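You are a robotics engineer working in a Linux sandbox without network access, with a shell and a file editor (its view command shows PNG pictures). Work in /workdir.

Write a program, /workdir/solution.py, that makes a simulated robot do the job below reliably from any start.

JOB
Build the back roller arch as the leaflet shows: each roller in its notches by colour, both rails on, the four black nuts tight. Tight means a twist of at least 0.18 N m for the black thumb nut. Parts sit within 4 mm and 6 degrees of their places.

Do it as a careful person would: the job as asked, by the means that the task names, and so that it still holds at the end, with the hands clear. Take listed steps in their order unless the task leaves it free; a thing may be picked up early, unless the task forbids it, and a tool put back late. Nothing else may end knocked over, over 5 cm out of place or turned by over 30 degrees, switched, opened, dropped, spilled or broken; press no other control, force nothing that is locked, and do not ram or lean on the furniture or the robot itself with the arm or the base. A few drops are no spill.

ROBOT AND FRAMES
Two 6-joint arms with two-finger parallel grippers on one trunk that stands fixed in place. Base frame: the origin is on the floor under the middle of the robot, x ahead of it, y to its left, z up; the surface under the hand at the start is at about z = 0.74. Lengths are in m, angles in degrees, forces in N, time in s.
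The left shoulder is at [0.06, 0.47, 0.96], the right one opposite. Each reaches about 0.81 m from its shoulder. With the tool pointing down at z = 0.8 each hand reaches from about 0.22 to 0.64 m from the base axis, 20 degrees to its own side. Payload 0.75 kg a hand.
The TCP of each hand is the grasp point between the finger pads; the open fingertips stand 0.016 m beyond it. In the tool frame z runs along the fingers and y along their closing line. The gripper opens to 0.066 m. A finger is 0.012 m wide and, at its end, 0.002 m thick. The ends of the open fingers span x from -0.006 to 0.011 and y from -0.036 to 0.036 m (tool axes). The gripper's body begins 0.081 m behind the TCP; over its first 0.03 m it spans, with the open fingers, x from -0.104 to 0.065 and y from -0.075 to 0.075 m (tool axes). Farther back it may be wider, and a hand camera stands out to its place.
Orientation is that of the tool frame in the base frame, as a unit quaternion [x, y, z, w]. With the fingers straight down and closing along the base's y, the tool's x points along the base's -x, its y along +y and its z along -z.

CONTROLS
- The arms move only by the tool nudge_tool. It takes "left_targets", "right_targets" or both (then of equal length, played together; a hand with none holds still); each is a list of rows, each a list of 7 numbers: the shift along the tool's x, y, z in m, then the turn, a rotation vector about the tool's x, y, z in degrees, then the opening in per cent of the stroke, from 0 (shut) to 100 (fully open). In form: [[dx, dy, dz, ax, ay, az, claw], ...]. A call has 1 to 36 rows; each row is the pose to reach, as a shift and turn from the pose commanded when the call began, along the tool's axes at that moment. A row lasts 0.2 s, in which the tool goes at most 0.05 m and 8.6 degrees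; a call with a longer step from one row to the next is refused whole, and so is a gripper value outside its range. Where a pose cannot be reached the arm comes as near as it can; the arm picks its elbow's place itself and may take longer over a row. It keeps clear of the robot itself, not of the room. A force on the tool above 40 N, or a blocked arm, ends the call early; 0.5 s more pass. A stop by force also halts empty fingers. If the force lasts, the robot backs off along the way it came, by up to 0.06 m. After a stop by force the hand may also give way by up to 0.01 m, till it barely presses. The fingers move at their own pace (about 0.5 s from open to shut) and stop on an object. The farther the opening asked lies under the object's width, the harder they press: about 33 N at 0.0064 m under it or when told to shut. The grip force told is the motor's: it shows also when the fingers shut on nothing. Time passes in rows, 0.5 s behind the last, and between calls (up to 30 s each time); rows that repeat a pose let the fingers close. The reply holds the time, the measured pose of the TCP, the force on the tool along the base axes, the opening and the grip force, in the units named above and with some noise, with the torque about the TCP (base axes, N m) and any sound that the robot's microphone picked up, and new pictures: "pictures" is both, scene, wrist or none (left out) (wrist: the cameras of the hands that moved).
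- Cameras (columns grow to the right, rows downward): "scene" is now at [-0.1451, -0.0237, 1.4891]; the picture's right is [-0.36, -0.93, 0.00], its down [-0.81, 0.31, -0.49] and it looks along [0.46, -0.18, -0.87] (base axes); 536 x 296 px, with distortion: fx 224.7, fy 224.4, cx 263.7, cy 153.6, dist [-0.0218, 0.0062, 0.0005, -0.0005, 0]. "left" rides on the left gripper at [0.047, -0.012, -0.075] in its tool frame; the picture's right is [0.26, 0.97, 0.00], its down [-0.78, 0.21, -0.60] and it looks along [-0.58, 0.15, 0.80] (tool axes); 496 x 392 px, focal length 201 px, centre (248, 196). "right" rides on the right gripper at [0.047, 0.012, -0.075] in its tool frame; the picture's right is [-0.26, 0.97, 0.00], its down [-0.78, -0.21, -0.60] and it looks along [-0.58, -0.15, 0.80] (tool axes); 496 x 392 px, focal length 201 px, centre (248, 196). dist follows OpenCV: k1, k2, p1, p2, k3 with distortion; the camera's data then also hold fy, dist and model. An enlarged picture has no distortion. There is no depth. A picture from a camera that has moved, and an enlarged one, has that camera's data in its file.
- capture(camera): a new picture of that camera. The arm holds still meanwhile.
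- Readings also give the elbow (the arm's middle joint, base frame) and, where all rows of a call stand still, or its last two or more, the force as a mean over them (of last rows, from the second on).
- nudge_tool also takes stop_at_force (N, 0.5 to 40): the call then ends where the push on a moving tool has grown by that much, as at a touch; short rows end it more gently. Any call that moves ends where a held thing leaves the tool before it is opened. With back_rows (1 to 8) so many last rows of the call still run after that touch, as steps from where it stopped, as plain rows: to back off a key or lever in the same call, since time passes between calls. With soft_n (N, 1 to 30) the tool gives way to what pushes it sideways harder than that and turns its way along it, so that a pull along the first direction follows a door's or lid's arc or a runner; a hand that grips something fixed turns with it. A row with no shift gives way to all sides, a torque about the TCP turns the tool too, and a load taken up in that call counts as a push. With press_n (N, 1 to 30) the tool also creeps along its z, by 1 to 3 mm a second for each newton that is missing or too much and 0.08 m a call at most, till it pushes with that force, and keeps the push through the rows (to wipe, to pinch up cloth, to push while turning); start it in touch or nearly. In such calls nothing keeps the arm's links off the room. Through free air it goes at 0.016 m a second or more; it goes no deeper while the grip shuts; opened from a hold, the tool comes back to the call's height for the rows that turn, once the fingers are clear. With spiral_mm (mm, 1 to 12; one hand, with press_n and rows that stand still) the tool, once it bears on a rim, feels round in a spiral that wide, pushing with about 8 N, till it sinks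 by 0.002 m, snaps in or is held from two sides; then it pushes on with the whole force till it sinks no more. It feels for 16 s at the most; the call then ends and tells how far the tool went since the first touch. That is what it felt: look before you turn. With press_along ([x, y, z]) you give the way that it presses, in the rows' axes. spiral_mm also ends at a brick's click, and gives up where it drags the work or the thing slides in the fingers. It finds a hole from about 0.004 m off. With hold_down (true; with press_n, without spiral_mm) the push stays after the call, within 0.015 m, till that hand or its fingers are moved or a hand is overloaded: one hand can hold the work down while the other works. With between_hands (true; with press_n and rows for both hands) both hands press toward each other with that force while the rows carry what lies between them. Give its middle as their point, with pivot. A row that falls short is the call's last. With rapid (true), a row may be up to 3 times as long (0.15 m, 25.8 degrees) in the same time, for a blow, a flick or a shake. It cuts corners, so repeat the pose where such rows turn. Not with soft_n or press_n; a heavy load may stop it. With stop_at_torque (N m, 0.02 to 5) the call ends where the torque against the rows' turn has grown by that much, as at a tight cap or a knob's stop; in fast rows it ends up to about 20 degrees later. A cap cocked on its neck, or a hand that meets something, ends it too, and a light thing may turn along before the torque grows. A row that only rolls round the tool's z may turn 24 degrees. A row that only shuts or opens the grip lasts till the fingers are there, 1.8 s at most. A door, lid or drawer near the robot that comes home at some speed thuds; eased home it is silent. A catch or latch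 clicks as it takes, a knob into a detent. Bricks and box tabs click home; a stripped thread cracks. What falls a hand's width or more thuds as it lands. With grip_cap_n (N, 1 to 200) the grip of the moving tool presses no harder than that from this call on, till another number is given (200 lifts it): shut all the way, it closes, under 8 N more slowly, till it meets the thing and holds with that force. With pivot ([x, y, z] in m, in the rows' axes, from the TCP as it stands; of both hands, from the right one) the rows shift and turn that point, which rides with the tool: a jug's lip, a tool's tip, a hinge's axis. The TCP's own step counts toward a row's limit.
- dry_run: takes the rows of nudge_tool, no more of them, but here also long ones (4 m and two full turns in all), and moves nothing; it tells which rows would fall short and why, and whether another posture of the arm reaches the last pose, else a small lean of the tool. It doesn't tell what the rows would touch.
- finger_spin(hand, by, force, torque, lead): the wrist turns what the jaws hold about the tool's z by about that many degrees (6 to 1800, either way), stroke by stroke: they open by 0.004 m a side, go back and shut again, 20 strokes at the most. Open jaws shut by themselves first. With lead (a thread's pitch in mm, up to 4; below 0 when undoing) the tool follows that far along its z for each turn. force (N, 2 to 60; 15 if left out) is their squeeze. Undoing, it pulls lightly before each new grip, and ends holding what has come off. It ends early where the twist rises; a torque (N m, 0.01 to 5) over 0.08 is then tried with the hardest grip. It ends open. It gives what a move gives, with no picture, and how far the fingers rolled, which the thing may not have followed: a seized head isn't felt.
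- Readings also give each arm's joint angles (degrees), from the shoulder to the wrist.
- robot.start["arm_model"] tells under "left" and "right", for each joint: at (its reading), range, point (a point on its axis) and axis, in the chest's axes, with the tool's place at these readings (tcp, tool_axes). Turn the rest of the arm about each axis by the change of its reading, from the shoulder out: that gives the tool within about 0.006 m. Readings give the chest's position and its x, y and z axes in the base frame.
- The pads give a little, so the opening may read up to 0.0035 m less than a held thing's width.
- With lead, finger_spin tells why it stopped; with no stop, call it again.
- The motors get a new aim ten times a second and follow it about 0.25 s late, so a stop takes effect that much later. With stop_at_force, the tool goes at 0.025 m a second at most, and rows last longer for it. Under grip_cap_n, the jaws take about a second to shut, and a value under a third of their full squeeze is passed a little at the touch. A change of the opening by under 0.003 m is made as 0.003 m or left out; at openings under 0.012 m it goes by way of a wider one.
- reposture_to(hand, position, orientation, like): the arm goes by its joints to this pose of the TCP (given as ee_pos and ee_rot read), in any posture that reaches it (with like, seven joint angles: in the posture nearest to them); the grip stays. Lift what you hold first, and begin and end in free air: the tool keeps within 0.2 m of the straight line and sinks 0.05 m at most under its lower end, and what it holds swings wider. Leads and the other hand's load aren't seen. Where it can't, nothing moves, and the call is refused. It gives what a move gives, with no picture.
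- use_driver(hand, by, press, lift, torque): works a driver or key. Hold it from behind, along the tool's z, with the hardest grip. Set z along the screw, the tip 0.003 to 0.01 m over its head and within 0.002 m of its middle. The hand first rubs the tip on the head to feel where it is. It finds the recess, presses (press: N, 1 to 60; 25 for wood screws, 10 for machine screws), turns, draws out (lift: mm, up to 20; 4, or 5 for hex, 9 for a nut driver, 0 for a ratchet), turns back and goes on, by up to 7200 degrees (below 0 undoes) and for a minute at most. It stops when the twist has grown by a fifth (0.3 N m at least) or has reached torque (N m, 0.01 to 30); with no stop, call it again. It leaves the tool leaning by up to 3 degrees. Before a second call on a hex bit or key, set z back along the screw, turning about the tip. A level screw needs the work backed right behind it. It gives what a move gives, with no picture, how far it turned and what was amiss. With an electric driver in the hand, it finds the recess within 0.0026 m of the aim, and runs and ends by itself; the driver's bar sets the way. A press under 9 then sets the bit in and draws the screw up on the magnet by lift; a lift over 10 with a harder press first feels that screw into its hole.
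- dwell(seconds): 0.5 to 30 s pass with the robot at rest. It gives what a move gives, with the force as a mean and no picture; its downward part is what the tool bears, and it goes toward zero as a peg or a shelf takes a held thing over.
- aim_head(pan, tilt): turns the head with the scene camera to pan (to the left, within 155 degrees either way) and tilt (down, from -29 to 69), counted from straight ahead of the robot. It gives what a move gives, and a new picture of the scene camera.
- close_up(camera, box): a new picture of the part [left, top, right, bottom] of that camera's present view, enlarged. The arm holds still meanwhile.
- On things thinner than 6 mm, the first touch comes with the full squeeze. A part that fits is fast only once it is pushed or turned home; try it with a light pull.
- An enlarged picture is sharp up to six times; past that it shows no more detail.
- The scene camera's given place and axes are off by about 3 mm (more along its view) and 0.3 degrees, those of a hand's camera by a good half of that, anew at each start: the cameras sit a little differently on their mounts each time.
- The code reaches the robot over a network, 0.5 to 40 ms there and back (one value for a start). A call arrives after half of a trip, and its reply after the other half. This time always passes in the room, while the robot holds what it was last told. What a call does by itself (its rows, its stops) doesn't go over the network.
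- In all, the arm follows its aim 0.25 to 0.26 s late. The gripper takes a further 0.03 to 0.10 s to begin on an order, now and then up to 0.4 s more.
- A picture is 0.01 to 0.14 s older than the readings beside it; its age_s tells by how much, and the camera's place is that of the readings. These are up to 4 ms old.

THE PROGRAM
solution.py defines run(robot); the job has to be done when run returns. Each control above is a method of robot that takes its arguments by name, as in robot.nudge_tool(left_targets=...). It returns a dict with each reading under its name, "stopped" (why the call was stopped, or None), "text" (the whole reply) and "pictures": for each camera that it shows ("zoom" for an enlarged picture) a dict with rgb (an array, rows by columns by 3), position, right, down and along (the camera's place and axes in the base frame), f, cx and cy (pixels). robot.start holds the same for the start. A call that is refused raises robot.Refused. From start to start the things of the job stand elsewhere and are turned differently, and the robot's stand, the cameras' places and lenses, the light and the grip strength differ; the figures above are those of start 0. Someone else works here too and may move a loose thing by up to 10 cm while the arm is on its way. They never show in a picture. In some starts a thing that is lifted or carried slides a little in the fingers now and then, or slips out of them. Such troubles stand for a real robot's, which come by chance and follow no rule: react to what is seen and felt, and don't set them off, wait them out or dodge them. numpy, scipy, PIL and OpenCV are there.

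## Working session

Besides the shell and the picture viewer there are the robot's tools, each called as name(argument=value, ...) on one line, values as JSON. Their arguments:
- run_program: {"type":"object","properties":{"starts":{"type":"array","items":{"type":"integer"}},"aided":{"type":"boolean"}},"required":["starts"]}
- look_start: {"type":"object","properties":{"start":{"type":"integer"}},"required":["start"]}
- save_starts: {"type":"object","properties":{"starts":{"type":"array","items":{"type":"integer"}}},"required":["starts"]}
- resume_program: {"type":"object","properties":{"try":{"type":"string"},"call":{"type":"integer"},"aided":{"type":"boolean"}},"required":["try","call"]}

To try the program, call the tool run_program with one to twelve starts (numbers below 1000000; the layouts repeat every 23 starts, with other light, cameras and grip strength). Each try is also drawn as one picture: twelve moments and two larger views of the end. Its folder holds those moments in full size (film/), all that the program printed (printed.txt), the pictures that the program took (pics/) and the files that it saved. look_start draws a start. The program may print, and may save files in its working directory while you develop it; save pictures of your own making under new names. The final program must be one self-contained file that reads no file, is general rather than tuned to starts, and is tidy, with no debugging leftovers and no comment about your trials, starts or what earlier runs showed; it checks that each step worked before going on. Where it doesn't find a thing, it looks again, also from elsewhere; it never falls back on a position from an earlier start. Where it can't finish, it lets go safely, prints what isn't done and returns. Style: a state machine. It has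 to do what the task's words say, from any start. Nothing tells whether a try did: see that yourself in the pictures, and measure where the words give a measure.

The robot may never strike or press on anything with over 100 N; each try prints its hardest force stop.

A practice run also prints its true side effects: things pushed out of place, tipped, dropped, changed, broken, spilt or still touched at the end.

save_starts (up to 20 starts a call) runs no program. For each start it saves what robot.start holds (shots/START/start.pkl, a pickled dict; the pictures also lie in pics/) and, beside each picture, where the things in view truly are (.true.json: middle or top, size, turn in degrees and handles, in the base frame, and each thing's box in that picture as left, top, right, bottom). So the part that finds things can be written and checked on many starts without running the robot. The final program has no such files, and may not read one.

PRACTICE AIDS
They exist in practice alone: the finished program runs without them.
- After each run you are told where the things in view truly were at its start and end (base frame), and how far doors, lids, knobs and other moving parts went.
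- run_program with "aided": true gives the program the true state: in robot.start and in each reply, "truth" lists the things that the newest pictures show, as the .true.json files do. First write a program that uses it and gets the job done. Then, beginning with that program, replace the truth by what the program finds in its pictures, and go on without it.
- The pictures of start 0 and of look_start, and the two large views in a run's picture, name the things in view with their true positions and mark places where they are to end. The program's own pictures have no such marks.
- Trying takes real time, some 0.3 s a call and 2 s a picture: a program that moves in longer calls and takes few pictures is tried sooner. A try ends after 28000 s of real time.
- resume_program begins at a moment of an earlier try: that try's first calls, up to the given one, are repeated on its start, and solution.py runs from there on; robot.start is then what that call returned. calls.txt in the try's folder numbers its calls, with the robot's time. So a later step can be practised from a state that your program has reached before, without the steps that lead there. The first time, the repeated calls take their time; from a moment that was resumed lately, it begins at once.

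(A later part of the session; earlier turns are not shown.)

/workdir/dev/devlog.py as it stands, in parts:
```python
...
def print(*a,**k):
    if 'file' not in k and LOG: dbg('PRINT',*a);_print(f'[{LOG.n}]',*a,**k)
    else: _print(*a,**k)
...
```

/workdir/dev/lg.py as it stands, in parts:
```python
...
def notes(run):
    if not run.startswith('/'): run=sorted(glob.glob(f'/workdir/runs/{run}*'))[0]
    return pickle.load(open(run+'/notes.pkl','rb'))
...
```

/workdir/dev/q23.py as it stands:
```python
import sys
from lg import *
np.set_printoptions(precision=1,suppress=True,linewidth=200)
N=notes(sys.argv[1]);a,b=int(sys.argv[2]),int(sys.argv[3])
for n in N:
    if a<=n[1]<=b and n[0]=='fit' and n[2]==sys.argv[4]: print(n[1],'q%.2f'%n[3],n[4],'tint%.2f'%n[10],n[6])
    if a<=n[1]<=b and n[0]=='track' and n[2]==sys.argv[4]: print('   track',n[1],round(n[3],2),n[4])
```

```bash
cd /workdir/dev; cat p7b_relay.py p8_job.py p3_belief.py; cat lg.py res.py; ls ../runs | tail -30
```

```text
class Relay(Skill):
    """Moves a part that lies badly to a free place, from where it can be taken as usual."""
    DETOUR = DEAREST = 60

    def rests(self, part):
        """Poses in which the part may be let go, each with a cost."""
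        return [(other.home, 0) for other in self.bench.parts if other.shape is part.shape and other.home is not None]

    def spots(self, part):
        """The best few rests that are free, as seats."""
        goals = [self.frame.pose @ seat.place for seat in self.bench.seats if seat.takes(part) and not seat.part]
        return [Seat(part.name, part.shape, part.colour, inv(self.frame.pose) @ place,
                     cost + 20 * min(apart(place, goal) for goal in goals))
                for place, cost in self.rests(part)
                if self.bench.intrusion(apply(place, part.shape.corners), part) < -5 * MM]

    def placing(self, arm, grip, seat):
        return self.handling(arm, grip, self.frame.pose @ seat.place, grip.release, *self.moved)

    def over_spot(self, height):
        return raised(aligned(self.place @ self.way.placing, self.part, self.place, self.part.shape.AXIS), height)

    def set_down(self):
        self.taken_at = self.over_spot(0)
        self.carry(self.over_spot(0.03))
        self.arm.go(self.over_spot(0.008))
        self.watch()
        self.arm.go(self.over_spot(0), 0.003)
        self.let_go()
        self.part.put(self.place, ON_TABLE[self.part.shape] + NUDGED[self.part.shape])
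        if tilt_of(self.place) > 5 * DEG:
            self.part.lose()
        self.withdraw()

    def work(self, part):
        self.moved, part.relays = [part], part.relays + 1
        self.pick(self.plan([part], self.spots(part)).taking)
        self.lift(0.035)
        self.set_down()


class RollerRelay(Relay):
    GRIPS = [Grip(backed(tool_pose((0, 0, 0), np.pi / 2, pitch), -0.004), abs(pitch), *RollerFit.GRIPS[0][2:])
             for pitch in np.arange(-20, 21, 10) * DEG]
    GRIPS += [Grip(tool_pose((0, k * ROLLER.BALL_AT * MM, 0), np.pi / 2, pitch), 2, *RollerFit.GRIPS[-1][2:])
              for k in (1, -1) for pitch in np.arange(-30, 41, 10) * DEG]
    GUISES = RollerFit.GUISES


class NutRelay(Relay):
    """Also rights a nut, in two goes if it lies upside down: first on its rim, then on its foot."""
    GRIPS = NutFit.GRIPS + [Grip(backed(tool_pose((0, 0, 0.008), 0, pitch), 0.002), 1, *NutFit.GRIPS[0][2:])
                            for pitch in np.r_[-175:0:10, 45:180:10] * DEG]
    GUISES = SPINS

    def rests(self, part):
        """On the bare table where the rails lay."""
        points = sorted((apply(rail.home, (u, 0, 0)) for rail in self.bench.rails for u in np.arange(-0.12, 0.17, 0.04)),
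                        key=lambda point: np.linalg.norm(point - part.pose[:3, 3]))[:8]
        turns = [(np.eye(3), 0)]
        if tilt_of(part.pose) > 60 * DEG:
            points = points[::2]
            turns += [(rot((0, 0, yaw)) @ rot((0, tilt * DEG, 0)), cost) for yaw in np.arange(0, 360, 45) * DEG
                      for tilt, cost in ((25, 3), (90, 12), (100, 13))]
        places = [(pose(point, turn), cost) for point in points for turn, cost in turns]
        return [(raised(place, TABLE_Z - apply(place, NUT.corners)[:, 2].min()), cost) for place, cost in places]


class RailOffer(Skill):
    """Takes a stray rail near one end, by its flanks or its faces, and holds it out for the other hand to fit."""
    GRIPS = [Grip(pose(np.array([u, 0, arc(u) + RAIL.THICK / 2]) * MM, (0, np.arctan(arc(u - 0.5) - arc(u + 0.5)), 0))
                  @ pose(turn=(roll * DEG, 0, 0)) @ tool_pose((0, 0, 0.0012), 0, pitch * DEG), 0, (0.005, 0.0185),
                  0.026 if roll else 0.034, 0.032)
             for u, roll, pitch in grid((-160, -110), (-90, 0, 90), range(-15, 46, 15))]
    GUISES = RailFit.GUISES

    def takings(self, rail):
        """Ways to take the rail. The hand may lean across its faces, since the squeeze rolls it flush."""
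        for arm, grip, lean in itertools.product(self.arms, self.GRIPS, np.arange(-30, 31, 15) * DEG):
            if lean == 0 or grip.opening < 0.03:
                point = (grip.tool @ PINCH)[:3, 3]
                tool = backed(pose(point, (lean, 0, 0)) @ pose(-point) @ grip.tool, 0.005 * abs(lean))
                cost, taking = self.handling(arm, grip._replace(tool=tool), rail.pose, grip.opening, rail)
                yield cost + 8 * abs(lean) + self.bench.failures[rail, arm, id(grip)], arm, grip, tool, taking

    def offer(self):
        """The tool's pose with the rail's free end toward the other hand and rolled to suit both."""
        arm, taker, options = self.arm, self.bench.other(self.arm), []
        for x, yaw, roll in grid((0.35, 0.41, 0.47), (60, 90, 120), (-50, -40, 0, 40, 50)):
            place = pose((x, 0, TABLE_Z + 0.12), rot((0, 0, -SIDES[arm.side] * yaw * DEG)) @ rot((roll * DEG, 0, 0)))
            tool, theirs = place @ inv(self.part.mean), [place @ grip.tool for grip in RailFit.GRIPS[2:5]]
            if min(tilt_of(tool), tilt_of(theirs[-1])) > 110 * DEG:
                taking = min(effort(taker, other) + 2 * max(0, abs(taker.joints_for(other)[5]) - 120 * DEG) for other in theirs)
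                options.append((effort(arm, tool) + taking + 4 * (tool[2, 2] + theirs[0][2, 2]) + abs(yaw - 90) / 60 + 5 * x, tool))
        return cheapest(options, "other hand")[1]

    def work(self, rail):
        _, arm, self.grip, tool, taking = cheapest(self.takings(rail), "rail")
        self.arm, self.part, rail.relays = arm, rail, rail.relays + 1
        rail.put(rail.pose @ taking @ inv(tool), spread(4, 2))
        self.pick(tool)
        rail.mean = rail.mean @ tool @ inv(self.grip.tool)
        self.lift(0.04)
        start, offer = arm.pose, self.offer()
        turn = arm.heading(offer) - arm.heading(start)
        clear = (0.42, 0.16 * SIDES[arm.side], CLEAR_Z)
        self.carry(*(pose(clear, rot((0, 0, share * turn)) @ start[:3, :3]) for share in (0, 0.5, 1)), offer)

    def leave(self):
        self.let_go()
        self.withdraw()
        self.bench.park(self.arm)


# ---------------------------------------------------------------- the job

class Job:
    """A state machine: each state does its work and gives the next state."""
    FITS = {ROLLER: RollerFit, RAIL: RailFit, NUT: NutFit}
    RELAYS = {ROLLER: RollerRelay, NUT: NutRelay}
    PATIENCE = 9  # troubles and detours since a seat was last filled

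    def __init__(self, robot):
        self.robot, self.bench = robot, Bench(robot)
        self.skill, self.setbacks, self.most_done = None, 0, 0
        self.shifts = self.draws = 0

    def run(self):
        state = self.survey
        while state:
            try:
                state = state()
            except (Trouble, self.robot.Refused) as trouble:
                print("Trouble:", trouble)
                self.setbacks += 1
                state = self.recover if self.setbacks < self.PATIENCE + 3 else self.report

    def open_seats(self):
        """The unfinished seats of the first unfinished stage."""
        return next(filter(None, ([seat for seat in stage if not seat.done] for stage in self.bench.stages)), [])

    def lacking(self):
        """Whether something is still to be found for the next step."""
        seats = [seat for seat in self.open_seats() if not seat.part]
        return not self.bench.frame.found or bool(seats) and len(self.bench.spares(seats[0])) < len(seats)

    def strays(self):
        """The loose parts of the present stage that can't be taken as usual."""
        return [part for part in self.bench.parts if part.loose and part.shape is self.open_seats()[0].shape
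                and (part.awkward or tilt_of(part.pose) > 12 * DEG or self.bench.on_frame(part))]

    def survey(self):
        self.bench.look_from_head()
        return self.search

    def search(self):
        """Follows up the hints, and looks over the table with the hands while something is lacking."""
        bench = self.bench
        middle = bench.frame.pose[1, 3] if bench.frame.found else 0
        spots = [(x, middle + aside) for aside in (-0.25, 0, 0.25) for x in (0.42, 0.64)]
        while True:
            for part in bench.parts:
                while part.hints and not part.found:
                    bench.inspect(part, part.hints.pop())
            if not spots or not self.lacking():
                break
            bench.look_from_above(*spots.pop())
        if not bench.frame.found:
            raise Trouble("the frame is not to be seen")
        return self.decide

    def decide(self):
        bench, seats = self.bench, self.open_seats()
        done = sum(seat.done for seat in bench.seats)
        if done > self.most_done:
            self.most_done, self.setbacks = done, 0
        if not seats or self.setbacks >= self.PATIENCE:
            return self.finish
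        if not done and self.shifts < 3 and FrameShift(bench).best_place() is not None:
            return self.shift_frame
        if seats[0].shape is RAIL and self.draws < 4 and max(map(EndDraw(bench).wanted, bench.arms.values())) > 0.012:
            return self.draw_end
        if self.strays():
            return self.hand_over if seats[0].shape is RAIL else self.relay
        return self.assemble

    def relay(self):
        part = self.strays()[0]
        self.skill = self.RELAYS[part.shape](self.bench)
        self.skill.work(part)
        self.setbacks += 1
        return self.decide if part.found else self.survey

    def hand_over(self):
        rail, giver, taker = self.strays()[0], RailOffer(self.bench), RailFit(self.bench)
        self.skill = giver
        giver.work(rail)
        taker.take_over(rail, self.open_seats())
        giver.leave()
        self.skill = taker
        taker.watch()
        taker.carry(taker.over_seat(0.05, 0.055))
        taker.fit()
        return self.survey

    def shift_frame(self):
        self.shifts += 1
        self.skill = FrameShift(self.bench)
        self.skill.work()
        return self.decide

    def draw_end(self):
        self.draws += 1
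        self.skill = EndDraw(self.bench)
        self.skill.work()
        return self.decide

    def assemble(self):
        seats = self.open_seats()
        self.skill = self.FITS[seats[0].shape](self.bench)
        self.skill.work(seats)
        return self.survey if self.lacking() or seats[0].shape not in [seat.shape for seat in self.open_seats()] else self.decide

    def recover(self):
        if self.skill:
            self.skill.abandon()
        for arm in self.bench.arms.values():
            for part in self.bench.parts:
                if part.parent is arm:
                    part.lose()
            if arm.claw == 0:
                arm.back_off()
        return self.survey if self.setbacks < self.PATIENCE else self.finish

    def finish(self):
        for arm in self.bench.arms.values():
            self.bench.park(arm)
        return self.report

    def report(self):
        undone = [seat.name for seat in self.bench.seats if not seat.done]
        print("Not done: " + ", ".join(undone) if undone else "The arch is built.")


def run(robot):
    Job(robot).run()
# ---------------------------------------------------------------- what is known of the poses

def spread(shift, turn, about=np.eye(4)):
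    """The covariance of a pose, from deviations in mm and degrees (one value or three) in the axes of about."""
    root = adjoint(about) * np.r_[np.broadcast_to(shift, 3) * MM, np.broadcast_to(turn, 3) * DEG]
    return root @ root.T


class Belief:
    """One Kalman filter over the errors of the arms and cameras and the poses of the parts."""

    def __init__(self):
        self.cov = np.zeros((0, 0))
        self.members = []

    def add(self, member, doubt):
        first = len(self.cov)
        self.cov = np.pad(self.cov, (0, len(doubt)))
        self.cov[first:, first:] = doubt
        self.members.append(member)
        return slice(first, len(self.cov))

    def snapshot(self):
        return self.cov.copy(), [member.mean.copy() for member in self.members]

    def restore(self, snapshot):
        self.cov = snapshot[0].copy()
        for member, mean in zip(self.members, snapshot[1]):
            member.mean = mean.copy()

    def fade(self, slot, kept, doubt):
        """Keeps a share of what is known of a slot and adds fresh doubt."""
        self.cov[slot] *= kept
        self.cov[:, slot] *= kept
        self.cov[slot, slot] += doubt

    def relative(self, a, b):
        """The pose of b as seen from a, and how it hangs on the state."""
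        (pose_a, slopes_a), (pose_b, slopes_b) = a.state(), b.state()
        return inv(pose_a) @ pose_b, adjoint(inv(pose_b)) @ (slopes_b - slopes_a)

    def expect(self, a, b):
        mean, slopes = self.relative(a, b)
        return mean, slopes @ self.cov @ slopes.T

    def learn(self, a, b, mean, cov):
        """Takes in a better estimate of the pose of b as seen from a."""
        _, slopes = self.relative(a, b)
        before = slopes @ self.cov @ slopes.T
        gain = np.linalg.solve(before, slopes @ self.cov).T
        self.cov -= gain @ (before - cov) @ gain.T
        self.cov = (self.cov + self.cov.T) / 2
        for _ in range(3):
            step = gain @ twist(inv(self.relative(a, b)[0]) @ mean)
            for member in self.members:
                member.correct(step[member.slot])


class Body:
    """A pose in doubt that rides on a parent (None for the room)."""

    def __init__(self, belief, doubt, mean=np.eye(4), parent=None):
        self.belief, self.mean, self.parent = belief, mean, parent
        self.slot = belief.add(self, doubt)

    @property
    def pose(self):
        return self.parent.pose @ self.mean if self.parent else self.mean

    def state(self):
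        base, slopes = self.parent.state() if self.parent else (np.eye(4), np.zeros((6, len(self.belief.cov))))
        slopes[:, self.slot] = adjoint(base @ self.mean)
        return base @ self.mean, slopes

    def correct(self, step):
        self.mean = self.mean @ untwist(step)

    def put(self, place, doubt, parent=None):
        """Forgets what was known and takes this pose in the base frame instead."""
        self.parent, self.mean = parent, inv(parent.pose) @ place if parent else place
        self.belief.fade(self.slot, 0, doubt)

    def loosen(self, doubt):
        self.belief.fade(self.slot, 1, doubt)


def camera_pose(picture):
    axes = Rotation.from_matrix(np.c_[picture["right"], picture["down"], picture["along"]])
    return pose(picture["position"], axes.as_matrix())


import pickle,cv2,numpy as np,glob
def load(run):
    if not run.startswith('/'): run=sorted(glob.glob(f'/workdir/runs/{run}*'))[0]
    L=pickle.load(open(run+'/log.pkl','rb'))
    for e in L:
        for c,p in e[2].get('pictures',{}).items():
            if 'rgb' in p and p['rgb'].ndim<3: p['rgb']=cv2.imdecode(p['rgb'],cv2.IMREAD_COLOR)
    return L
def pic(L,i): return list(L[i][2]['pictures'].values())[0]
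def mont(ims,cols,out='/workdir/v/a.png',sc=1,labels=None):
    o=[]
    for k,im in enumerate(ims):
        im=np.ascontiguousarray(im[...,::-1])
        if sc!=1: im=cv2.resize(im,None,fx=sc,fy=sc,interpolation=cv2.INTER_CUBIC if sc>1 else cv2.INTER_AREA)
        if labels is not None: cv2.putText(im,str(labels[k]),(3,14),cv2.FONT_HERSHEY_SIMPLEX,0.5,(0,255,255),1)
        o.append(im)
    h=max(i.shape[0] for i in o); w=max(i.shape[1] for i in o)
    rows=(len(o)+cols-1)//cols
    M=np.zeros((rows*h,cols*w,3),np.uint8)
    for k,i in enumerate(o): M[k//cols*h:k//cols*h+i.shape[0],k%cols*w:k%cols*w+i.shape[1]]=i
    cv2.imwrite(out,M)
def show(L,idx,cols=4,sc=1,out='/workdir/v/a.png'):
    mont([pic(L,i)['rgb'] for i in idx],cols,out,sc,idx)
def notes(run):
    if not run.startswith('/'): run=sorted(glob.glob(f'/workdir/runs/{run}*'))[0]
    return pickle.load(open(run+'/notes.pkl','rb'))
def over(run,idx=None,cols=4,sc=1,dots=True,out='/workdir/v/a.png',pr=False):
    L=load(run);N=notes(run);ims=[]
    allp=[i for i,e in enumerate(L) if e[0] in('capture','close_up')]
    if idx is None: idx=allp
    elif isinstance(idx,tuple): idx=[i for i in allp if idx[0]<=i<=idx[1]]
    for i in idx:
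        im=pic(L,i)['rgb'];im=cv2.resize(im,None,fx=sc,fy=sc,interpolation=cv2.INTER_CUBIC if sc>=1 else cv2.INTER_AREA);y=28
        for n in {(m[2],m[4]>0,round(float(m[5][:,0].mean())/60) if 'roller' in m[2] or 'nut' in m[2] else 0):m for m in N if m[0]=='fit' and m[1]==i}.values():
            if True:
                col=(0,255,0) if n[3]>.5 else (255,0,0)
                if pr: print(i,n[2],round(n[3],2),n[4],n[6].round(1),n[7].round(2))
                if dots:
                    for u in n[5]*sc-.5: cv2.circle(im,(int(u[0]*16),int(u[1]*16)),8,col,-1,cv2.LINE_AA,4)
                    cv2.putText(im,f'{n[2][:7]} {n[3]:.2f}',(3,y),cv2.FONT_HERSHEY_SIMPLEX,0.38,col,1);y+=12
        ims.append(im)
    mont(ims,cols,out,1,idx)
if __name__=='__main__':
    import sys;np.set_printoptions(suppress=True,linewidth=200)
    over(sys.argv[1],*[eval(a) for a in sys.argv[2:]])
"""res.py RUN CALL [extra code file]: builds a solution that resumes from the frozen job at that call"""
import sys,base64,pickle,subprocess
from lg import *
run,call=sys.argv[1],int(sys.argv[2])
N=notes(run);js=[n for n in N if n[0]=='job'];j=[n for n in js if n[1]<=call][-1]
print('job states',[n[1] for n in js],'-> resume at call',j[1])
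st=load(run)[0][2]
meta={c:{k:(np.asarray(v).tolist() if k!='rgb' else v.shape) for k,v in p.items() if k in('rgb','f','cx','cy')} for c,p in st['pictures'].items()}
open('x_res.py','w').write(f'''
BLOB={base64.b64encode(j[2])!r}
def main(robot):
    robot.n={j[1]}*0
    robot.start=dict(robot.start,pictures={{c:dict(p,rgb=np.zeros(p['rgb'],np.uint8)) for c,p in {meta!r}.items()}})
    robot.log[0]=('start',{{}},robot.strip(robot.start))
    job=thaw(robot,base64.b64decode(BLOB));job.setbacks=0
    for a in job.bench.arms.values(): a.aim_known=False;a.__dict__.setdefault("drag",np.zeros(6))
    tweak(job)
    job.survey0,job.survey=job.survey,lambda:(job.__dict__.pop('survey'),job.decide)[1]
    job.run();print('t',LOG.t,'cpu',round(time.process_time()))
def tweak(job): pass
'''+(open(sys.argv[3]).read() if len(sys.argv)>3 else ''))
subprocess.run(['./mk.sh','x_res.py'])
031_start80
032_start79
033_start73
034_start76
035_start1201
035_start1302
035_start1403
035_start1504
035_start1605
035_start1706
035_start1807
035_start1908
035_start2009
035_start2110
035_start2211
035_start2312
036_start1403
037_start1908
038_start123457
038_start204801
038_start31417
038_start333334
038_start480017
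038_start52361
038_start555551
038_start671234
038_start77003
038_start808080
038_start90210
038_start999331
```

```bash
cd /workdir/dev; python3 q23.py 038_start77003 275 400 rail | cut -c1-130 | head -150
```

```text
275 q0.62 149 tint0.53 [-0.1 -0.3  0.1  0.1 -0.  -0. ]
   track 275 0.7 [-0.1 -0.6  0.1  0.1 -0.   0. ]
278 q0.89 12 tint1.00 [-0.4  0.1  0.  -0.   0.  -0. ]
278 q0.89 12 tint1.00 [ 0.1 -0.  -0.1  0.  -0.  -0. ]
278 q0.89 273 tint0.81 [ 0.9 -0.5  0.3 -0.5  0.   0.2]
278 q0.89 273 tint0.81 [ 0.9 -0.5  0.3 -0.6  0.   0.2]
   track 278 0.89 [ 0.8 -0.4  0.1 -0.5  0.   0.2]
280 q0.73 12 tint1.00 [-0.3  0.1  0.1 -0.   0.  -0. ]
280 q0.76 12 tint1.00 [-0.4  1.2 -0.1 -0.  -0.  -0.7]
280 q0.75 243 tint0.84 [ 0.3 -0.4 -0.8 -0.3 -0.   0.1]
280 q0.76 243 tint0.84 [ 0.3 -0.5 -0.9 -0.3 -0.   0.2]
   track 280 0.75 [ 0.1 -0.1 -0.1 -0.2  0.   0.1]
285 q0.71 13 tint1.00 [-0.5  0.2 -0.  -0.   0.  -0. ]
285 q0.79 12 tint1.00 [-0.6  2.  -0.3 -0.  -0.  -0.5]
285 q0.81 230 tint0.72 [ 0.4  0.5  0.6  0.1  0.1 -0.1]
285 q0.82 230 tint0.72 [ 0.7  0.6  0.8  0.2  0.1 -0.1]
   track 285 0.81 [ 0.3  0.1  0.1  0.1  0.  -0. ]
289 q0.74 59 tint1.00 [-0.7  1.6 14.4 -2.   5.3 -0.7]
289 q0.63 70 tint1.00 [-0.6  1.6 15.5 -2.1  5.7 -0.7]
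289 q0.86 96 tint0.24 [ 0.7  6.3 25.6 -4.7  8.9 -2.2]
   track 289 0.86 [ 0.6  6.3 25.6 -4.7  8.9 -2.2]
292 q0.82 49 tint1.00 [-0.4 -0.8  0.   0.  -0.  -0.1]
292 q0.82 47 tint1.00 [-0.4 -0.7 -0.1  0.1 -0.  -0.1]
292 q0.75 100 tint0.69 [ 0.6  0.2 -0.   0.1  0.2 -0. ]
292 q0.74 73 tint0.59 [0.7 0.1 4.  0.1 1.8 0.1]
292 q0.79 57 tint0.80 [ 1.  -5.6 11.1 -1.3  3.7  2.1]
   track 292 0.75 [ 0.5  0.2 -0.   0.1  0.2  0. ]
294 q0.83 52 tint1.00 [-0.5 -1.   0.2  0.1  0.  -0.1]
295 q0.80 104 tint0.66 [-0.  -0.   0.2  0.2 -0.   0. ]
295 q0.80 103 tint0.73 [-0.6 -0.7  0.8  0.4 -0.1 -0. ]
294 q0.86 46 tint1.00 [-0.3 -0.3  0.2 -0.1  0.  -0.2]
294 q0.79 113 tint0.62 [ 0.1  0.1 -0.   0.1  0.1 -0. ]
295 q0.51 209 tint0.08 [-0.   0.4 -0.1 -0.1  0.1 -0.1]
296 q0.41 59 tint0.06 [ 0.   0.2  0.   0.1 -0.  -0.1]
295 q0.58 209 tint0.11 [ 0.1  1.4 -2.4  0.4  0.9 -0.5]
294 q0.69 110 tint0.52 [-0.4 -0.7  0.8  0.5 -0.2  0.3]
296 q0.43 59 tint0.00 [ 0.   0.   0.  -0.1  0.  -0. ]
295 q0.66 212 tint0.76 [-6.9 -5.6 -8.7  4.9 -1.7  2.2]
294 q0.62 94 tint0.40 [ 7.2 -1.1 -2.4  1.2 -1.3  0.5]
296 q0.77 69 tint0.99 [ 0.  -0.5 -0.1 -0.5 -0.   0.1]
   track 296 0.6 [-0.   0.4 -0.1 -0.   0.1 -0.1]
298 q0.87 41 tint1.00 [-0.7 -0.9  0.2  0.1 -0.  -0.2]
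299 q0.82 112 tint0.67 [ 0.   0.   0.3  0.2 -0.   0. ]
299 q0.81 103 tint0.72 [-0.2 -0.7  0.4  0.4 -0.1 -0.1]
298 q0.85 41 tint1.00 [-0.4  0.3  0.1 -0.   0.  -0. ]
298 q0.79 112 tint0.41 [0. 0. 0. 0. 0. 0.]
299 q0.55 212 tint0.27 [ 0.  -0.1 -0.5  0.  -0.1 -0. ]
299 q0.55 212 tint0.30 [-0.8 -0.1 -0.6  0.1  0.1 -0. ]
298 q0.80 114 tint0.43 [ 0.7  0.1 -0.4  0.1 -0.1  0. ]
299 q0.63 215 tint0.88 [-2.1 -6.5 -8.9  5.2 -2.6  2.6]
298 q0.70 95 tint0.33 [ 3.1 -0.4 -1.7  0.1 -0.7  0.2]
   track 299 0.66 [ 0.1 -0.  -0.5  0.  -0.1  0. ]
301 q0.91 41 tint1.00 [-0.6 -0.9  0.2  0.1 -0.  -0.2]
302 q0.78 106 tint0.66 [-0.   0.   0.1  0.3 -0.   0. ]
302 q0.79 104 tint0.70 [-0.2 -0.9  0.4  0.6 -0.1 -0.1]
301 q0.91 39 tint1.00 [-0.4 -0.1  0.2 -0.1  0.  -0.1]
301 q0.80 113 tint0.43 [-0.  0. -0.  0.  0.  0.]
302 q0.44 213 tint0.29 [ 0.   0.  -0.4  0.  -0.1 -0. ]
303 q0.48 71 tint0.17 [-0.1  0.5  1.3  0.   0.4 -0.1]
302 q0.60 230 tint0.16 [  2.7   0.8 -17.3  -1.4  -6.3  -0.2]
301 q0.67 50 tint1.00 [-0.8  0.1  0.6  0.1  0.2  0. ]
303 q0.76 73 tint0.00 [ 0.  -0.2 -0.1 -0.1 -0.   0.1]
302 q0.62 215 tint0.82 [-3.2 -5.7 -7.2  5.2 -2.   2.3]
303 q0.79 81 tint1.00 [ 5.  -0.9 -2.4  0.5 -1.2  0.3]
301 q0.73 105 tint0.27 [-0.8  0.2  0.7 -0.1  0.1 -0. ]
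   track 303 0.66 [  1.9   0.7 -16.9  -1.4  -6.1  -0.2]
305 q0.85 38 tint1.00 [-0.6 -1.   0.3  0.1 -0.  -0.2]
306 q0.80 107 tint0.66 [-0.   0.1  0.1  0.2 -0.  -0. ]
306 q0.78 104 tint0.72 [-0.3 -0.6  0.2  0.5 -0.1 -0.1]
305 q0.87 37 tint1.00 [-0.3  0.6 -0.   0.2  0.   0.1]
305 q0.64 50 tint1.00 [-0.1 -0.   0.  -0.   0.  -0. ]
306 q0.59 215 tint0.35 [-0.   0.3 -0.1 -0.  -0.1 -0.1]
307 q0.61 83 tint0.05 [ 0.  -0.2 -0.1 -0.2 -0.   0. ]
306 q0.72 222 tint0.29 [ 3.1  0.3 -9.3 -1.  -2.3  0.1]
307 q0.72 82 tint0.05 [ 1.9 -0.1 -1.4  0.2 -0.5  0.1]
305 q0.46 54 tint1.00 [-0.6 -0.1  0.6 -0.1  0.  -0. ]
306 q0.72 217 tint0.25 [  9.2   0.6 -10.8  -0.7  -1.6   0.2]
307 q0.68 80 tint0.02 [ 2.  -0.1 -1.2  0.3 -0.5  0.1]
305 q0.22 59 tint0.59 [ 0.3 -0.4  0.4 -0.4 -0.2 -0.1]
   track 307 0.67 [  5.1   0.2 -10.6  -0.8  -2.7   0.2]
309 q0.84 37 tint1.00 [-0.4 -1.   0.3  0.1 -0.  -0.2]
310 q0.79 107 tint0.67 [-0.   0.  -0.   0.3 -0.  -0. ]
310 q0.79 104 tint0.73 [-0.4 -0.7  0.2  0.5 -0.  -0.1]
309 q0.85 35 tint1.00 [-0.2  0.3  0.1  0.1  0.   0.1]
309 q0.36 54 tint1.00 [-1.6 -0.2  1.8 -0.3 -0.  -0.1]
310 q0.55 213 tint0.39 [ 0.1  0.8 -0.7 -0.2 -0.3 -0.2]
311 q0.53 83 tint0.12 [ 0.1 -0.1 -0.2 -0.2 -0.1  0. ]
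310 q0.69 220 tint0.39 [ 0.8  0.5 -6.3 -0.9 -2.4 -0.2]
311 q0.72 82 tint0.16 [ 2.7 -0.1 -1.8  0.  -0.6  0.1]
309 q0.41 51 tint1.00 [-0.4 -0.2  0.6 -0.2 -0.  -0.1]
310 q0.65 209 tint0.26 [-7.6  0.9 10.3 -1.   6.4 -0.3]
311 q0.65 68 tint0.00 [-1.8 -0.1  0.2 -0.1  0.3  0. ]
309 q0.58 48 tint1.00 [ 2.6 -0.8  2.2 -0.8 -1.2 -0.2]
   track 311 0.64 [ 3.6  0.4 -7.9 -0.8 -3.  -0.2]
313 q0.91 34 tint1.00 [-0.7 -1.   0.3  0.2 -0.  -0.2]
314 q0.78 111 tint0.69 [ 0.1  0.3  0.1  0.1 -0.  -0.1]
314 q0.78 104 tint0.69 [-0.1 -0.4  0.1  0.3 -0.  -0.1]
313 q0.85 34 tint1.00 [-0.4 -0.4  0.3 -0.2  0.  -0.2]
313 q0.23 51 tint0.91 [ 0.4 -0.3  1.  -0.2 -0.4 -0.1]
314 q0.54 212 tint0.32 [-0.   0.1  0.3 -0.1  0.  -0. ]
315 q0.54 77 tint0.00 [ 0.4 -0.1  0.1 -0.1  0.   0. ]
314 q0.65 221 tint0.32 [ -1.1  -0.2 -10.7  -0.4  -4.4   0. ]
315 q0.79 82 tint0.00 [ 2.1 -0.2 -1.6 -0.3 -0.5  0.1]
313 q0.21 50 tint0.84 [ 0.3 -0.1 -0.1 -0.1 -0.1 -0. ]
314 q0.60 212 tint0.31 [16.1  0.1 -6.8 -0.3 -2.6  0.1]
315 q0.63 79 tint0.00 [ 4.9 -0.3 -1.9 -0.3 -1.2  0. ]
313 q0.33 38 tint0.67 [-0.9 -0.5  1.6 -0.4 -0.2 -0.1]
   track 315 0.61 [  1.1  -0.4 -12.1  -0.7  -4.8   0.1]
317 q0.87 32 tint1.00 [-0.6 -0.5  0.2  0.  -0.  -0.1]
318 q0.78 105 tint0.69 [ 0.   0.2  0.1  0.2 -0.  -0.1]
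318 q0.79 104 tint0.69 [-0.2 -0.3  0.1  0.2 -0.  -0. ]
317 q0.88 32 tint1.00 [-0.3  0.   0.2 -0.1  0.  -0. ]
317 q0.22 50 tint0.90 [ 0.2 -0.1 -0.  -0.1 -0.1 -0. ]
318 q0.52 215 tint0.31 [ 0.1  0.6 -0.6 -0.1 -0.2 -0.2]
319 q0.52 80 tint0.00 [ 0.  -0.1 -0.1 -0.2 -0.1  0. ]
318 q0.63 225 tint0.37 [-1.6  0.4 -9.9 -0.2 -4.2 -0.3]
319 q0.78 81 tint0.00 [ 2.1 -0.3 -1.6 -0.7 -0.5  0. ]
317 q0.21 50 tint1.00 [ 0.3 -0.3  0.  -0.2 -0.1 -0.1]
318 q0.60 215 tint0.35 [16.2  0.3 -5.  -0.5 -3.  -0.3]
319 q0.64 79 tint0.00 [ 4.8 -0.4 -1.1 -0.6 -1.4  0. ]
317 q0.40 38 tint0.50 [-0.1  0.  -1.9  0.1  0.6 -0. ]
   track 319 0.59 [  0.7   0.1 -11.3  -1.   -4.7  -0.2]
321 q0.95 22 tint1.00 [ 0.1 -0.7  0.3 -0.  -0.  -0.2]
322 q0.79 106 tint0.67 [-0.1  0.  -0.1 -0.  -0.  -0. ]
322 q0.78 104 tint0.74 [-0.4 -0.7  0.1  0.3 -0.  -0.2]
321 q0.95 22 tint1.00 [ 0.2 -0.5  0.1 -0.2 -0.  -0.1]
321 q0.25 49 tint1.00 [-0.3 -0.2  0.6 -0.2 -0.  -0.1]
322 q0.63 215 tint0.28 [ 0.1  0.3 -0.3 -0.1 -0.1 -0.1]
322 q0.68 230 tint0.24 [-1.9 -0.1 -7.  -0.7 -3.3 -0.1]
321 q0.50 46 tint1.00 [-0.5 -0.4  1.1 -0.5 -0.1 -0.1]
322 q0.67 220 tint0.25 [-3.9 -0.5 -3.5 -1.4 -3.6 -0.2]
321 q0.51 47 tint1.00 [ 2.6 -0.3 -2.6 -0.3 -0.4 -0.1]
   track 322 0.63 [-2.6 -0.5 -6.  -1.2 -3.3 -0.2]
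324 q0.93 22 tint1.00 [ 0.1 -0.6  0.2  0.1 -0.  -0.2]
325 q0.78 108 tint0.67 [-0.1 -0.1 -0.1  0.  -0.  -0. ]
325 q0.78 104 tint0.75 [-0.3 -0.4  0.1  0.3 -0.  -0. ]
324 q0.92 22 tint1.00 [-0.1 -0.2  0.2 -0.1 -0.  -0.1]
324 q0.55 46 tint1.00 [ 0.2 -0.   0.1 -0.  -0.  -0. ]
325 q0.34 216 tint0.18 [ 0.   0.7 -0.4 -0.2 -0.1 -0.2]
325 q0.65 209 tint0.18 [ 1.3  1.8 -5.1 -1.4 -1.3 -0.7]
324 q0.55 46 tint1.00 [-0.9 -0.1  1.2 -0.1 -0.  -0. ]
325 q0.66 213 tint0.17 [-0.9  1.6 -7.1 -1.8 -2.2 -0.7]
324 q0.55 45 tint1.00 [ 0.6 -0.2 -0.7 -0.2 -0.  -0.1]
   track 325 0.62 [ 0.4  1.7 -4.  -1.5 -1.3 -0.7]
327 q0.93 20 tint1.00 [ 0.1 -0.7  0.2  0.1 -0.  -0.2]
328 q0.78 108 tint0.66 [-0.1 -0.  -0.1 -0.  -0.  -0. ]
328 q0.77 104 tint0.74 [-0.2 -0.3  0.1  0.1 -0.   0. ]
327 q0.93 20 tint1.00 [ 0.2 -0.5  0.1 -0.2 -0.  -0.1]
327 q0.38 46 tint1.00 [ 0.1 -0.   0.1 -0.  -0.1 -0. ]
328 q0.58 213 tint0.27 [ 0.1  1.4 -2.  -0.2 -0.7 -0.5]
```

```bash
cd /workdir/dev; cat > q24.py <<'EOF'
import sys,glob,os
from lg import *
np.set_printoptions(precision=2,suppress=True,linewidth=220)
W=float(sys.argv[1]);kind=sys.argv[2]
allt=[];ntr=0
for run in sorted(glob.glob('/workdir/runs/035*')+glob.glob('/workdir/runs/038*')):
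    N=notes(run);buf=[];name=os.path.basename(run);diffs=[]
    for n in N:
        if n[0]=='fit': buf.append(n)
        elif n[0]=='track':
            b=[x for x in buf if x[2]==n[2]];buf=[]
            if n[5]=='held' and kind in n[2] and len(b)%3==0 and b:
                k=len(b)//3;T=[]
                for r in range(3):
                    c=b[r*k:(r+1)*k];w=[min(x[4],120) for x in c]
                    T.append((np.average([x[3] for x in c],weights=w),np.average([x[10] for x in c],weights=w)))
                T=np.array(T);old=np.argmax(T[:,0]-0.04*np.arange(3));new=np.argmax(T[:,0]+W*T[:,1]-0.04*np.arange(3));ntr+=1
                if name!='038_start77003': allt.append((k,*T[old]))
                if old!=new: diffs.append((n[1],k,old,new,T.T.round(2).tolist(),n[4].round(1)))
    for d in diffs[:int(sys.argv[3])]: print(name,*d)
    if len(diffs)>int(sys.argv[3]): print(name,'...',len(diffs))
A=np.array(allt);print(ntr)
for k in (1,2,3):
    a=A[A[:,0]==k]
    if len(a): print(k,len(a),'q',np.percentile(a[:,1],[1,5,25,50,75]),'tint',np.percentile(a[:,2],[1,5,25,50,75]))
EOF
OMP_NUM_THREADS=1 python3 q24.py 0.3 rail 4
```

```text
035_start1201 280 2 1 0 [[0.75, 0.79, 0.8], [0.93, 0.89, 0.89]] [-0.   0.3  0.2 -0.1  0.  -0.1]
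035_start1201 289 2 1 0 [[0.64, 0.69, 0.7], [0.87, 0.82, 0.86]] [-1.3  0.3  3.1 -1.   1.1 -0.2]
035_start1302 245 2 1 2 [[0.63, 0.69, 0.72], [0.88, 0.93, 0.98]] [ 0.1  0.4 -0.3 -0.  -0.  -0.1]
035_start1302 301 1 1 0 [[0.8, 0.91, 0.91], [0.85, 0.31, 0.41]] [ 0.6 -0.9 17.1 -1.7  5.3  0.3]
035_start1605 237 2 1 0 [[0.72, 0.77, 0.77], [0.94, 0.87, 0.94]] [-0.7  0.2  1.3  0.9 -0.3  0. ]
035_start1605 287 2 1 0 [[0.78, 0.83, 0.82], [0.88, 0.83, 0.82]] [ 0.1  0.4  0.5 -0.3 -0.1 -0.1]
035_start1706 242 2 1 0 [[0.72, 0.78, 0.65], [0.97, 0.91, 0.68]] [-0.3 -0.2  0.1  1.   0.1  0.2]
035_start1706 254 2 1 2 [[0.7, 0.75, 0.77], [0.9, 0.81, 0.93]] [-0.1 -0.2  0.2  1.2  0.   0.1]
035_start1706 295 2 1 0 [[0.7, 0.74, 0.75], [0.74, 0.72, 0.73]] [ 0.4  0.1  0.3 -0.8 -0.2  0. ]
035_start1807 237 2 1 0 [[0.74, 0.78, 0.78], [0.93, 0.91, 0.85]] [ 0.1 -0.2 -0.2  0.3 -0.2  0.1]
035_start1807 246 2 1 0 [[0.74, 0.79, 0.79], [0.88, 0.87, 0.85]] [ 0.   0.2 -0.3  0.3 -0.1 -0.1]
035_start1908 253 3 1 0 [[0.77, 0.81, 0.81], [0.85, 0.83, 0.83]] [ 0.2 -0.2  0.2 -1.6 -0.2 -0. ]
035_start1908 275 2 1 0 [[0.75, 0.8, 0.69], [0.87, 0.82, 0.86]] [-0.9 -0.1  0.5  0.5  0.3  0.1]
035_start2009 312 1 1 0 [[0.8, 0.87, 0.9], [1.0, 0.29, 0.31]] [ 0.3  1.1 14.1 -1.9  4.6 -0.4]
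035_start2312 236 2 1 0 [[0.72, 0.78, 0.8], [0.9, 0.8, 0.75]] [-0.  -0.4  0.3  0.5 -0.1  0.2]
035_start2312 303 2 1 0 [[0.64, 0.69, 0.63], [0.87, 0.77, 0.81]] [ 0.1  0.2 -0.1 -1.6 -0.2 -0.1]
038_start123457 291 2 1 0 [[0.65, 0.69, 0.7], [0.86, 0.83, 0.83]] [ 0.  -0.5  2.  -0.3  0.7  0.2]
038_start123457 297 2 1 0 [[0.69, 0.74, 0.64], [0.82, 0.78, 0.77]] [-0.1  0.3  0.3 -0.3  0.1 -0.1]
038_start123457 303 2 1 0 [[0.63, 0.67, 0.69], [0.83, 0.79, 0.88]] [-0.9  0.4  1.3 -1.5 -0.4 -0.2]
038_start123457 333 3 1 0 [[0.73, 0.77, 0.79], [0.95, 0.92, 0.93]] [ 0.3 -0.3  0.3 -1.1 -0.2  0.1]
038_start31417 205 1 1 2 [[0.72, 0.78, 0.82], [0.98, 0.98, 1.0]] [ 0.1  0.2 -5.9  0.8 -2.3 -0. ]
038_start333334 245 2 1 2 [[0.68, 0.73, 0.75], [0.91, 0.86, 0.95]] [ 0.1 -0.   2.6  0.3  0.9  0. ]
038_start333334 251 2 1 0 [[0.66, 0.72, 0.73], [0.89, 0.84, 0.91]] [-0.   0.6  3.3  0.2  1.3 -0.2]
038_start333334 261 2 1 2 [[0.63, 0.69, 0.71], [0.88, 0.81, 0.96]] [ 0.1 -0.1  2.2  0.2  0.7  0. ]
038_start333334 316 2 1 0 [[0.63, 0.67, 0.69], [0.92, 0.92, 0.93]] [-0.8 -0.4 -1.4  1.2 -0.5  0.1]
038_start480017 264 2 1 0 [[0.71, 0.75, 0.61], [0.83, 0.78, 0.74]] [-0.   0.2  0.  -0.2 -0.  -0.1]
038_start77003 270 2 1 0 [[0.72, 0.77, 0.71], [0.74, 0.66, 0.69]] [-0.2 -0.9  5.5  0.9  2.   0.3]
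038_start77003 289 1 2 0 [[0.74, 0.63, 0.86], [1.0, 1.0, 0.24]] [ 0.6  6.3 25.6 -4.7  8.9 -2.2]
038_start77003 296 3 0 2 [[0.6, 0.59, 0.67], [0.29, 0.24, 0.7]] [-0.   0.4 -0.1 -0.   0.1 -0.1]
038_start77003 299 2 0 2 [[0.66, 0.67, 0.66], [0.34, 0.36, 0.64]] [ 0.1 -0.  -0.5  0.  -0.1  0. ]
038_start77003 ... 11
038_start90210 281 1 2 0 [[0.78, 0.81, 0.89], [1.0, 1.0, 0.8]] [ 1.   0.1 14.2 -1.2  4.1  0.1]
038_start999331 249 2 1 0 [[0.69, 0.75, 0.63], [0.94, 0.86, 0.84]] [-0.2 -0.3  0.6  0.8  0.   0.1]
038_start999331 297 2 1 0 [[0.71, 0.76, 0.64], [0.89, 0.86, 0.91]] [ 0.1  0.7  0.3 -0.1 -0.2 -0.2]
645
1 92 q [0.7  0.75 0.81 0.85 0.91] tint [0.29 0.65 0.91 1.   1.  ]
2 334 q [0.63 0.66 0.72 0.75 0.78] tint [0.47 0.54 0.8  0.86 0.95]
3 165 q [0.64 0.68 0.74 0.77 0.8 ] tint [0.4  0.54 0.83 0.91 0.95]
```

```bash
cd /workdir/dev; python3 lg.py 038_start77003 "[285,289,292,294,295,296]" 3 1
```

```text
(no output)
```

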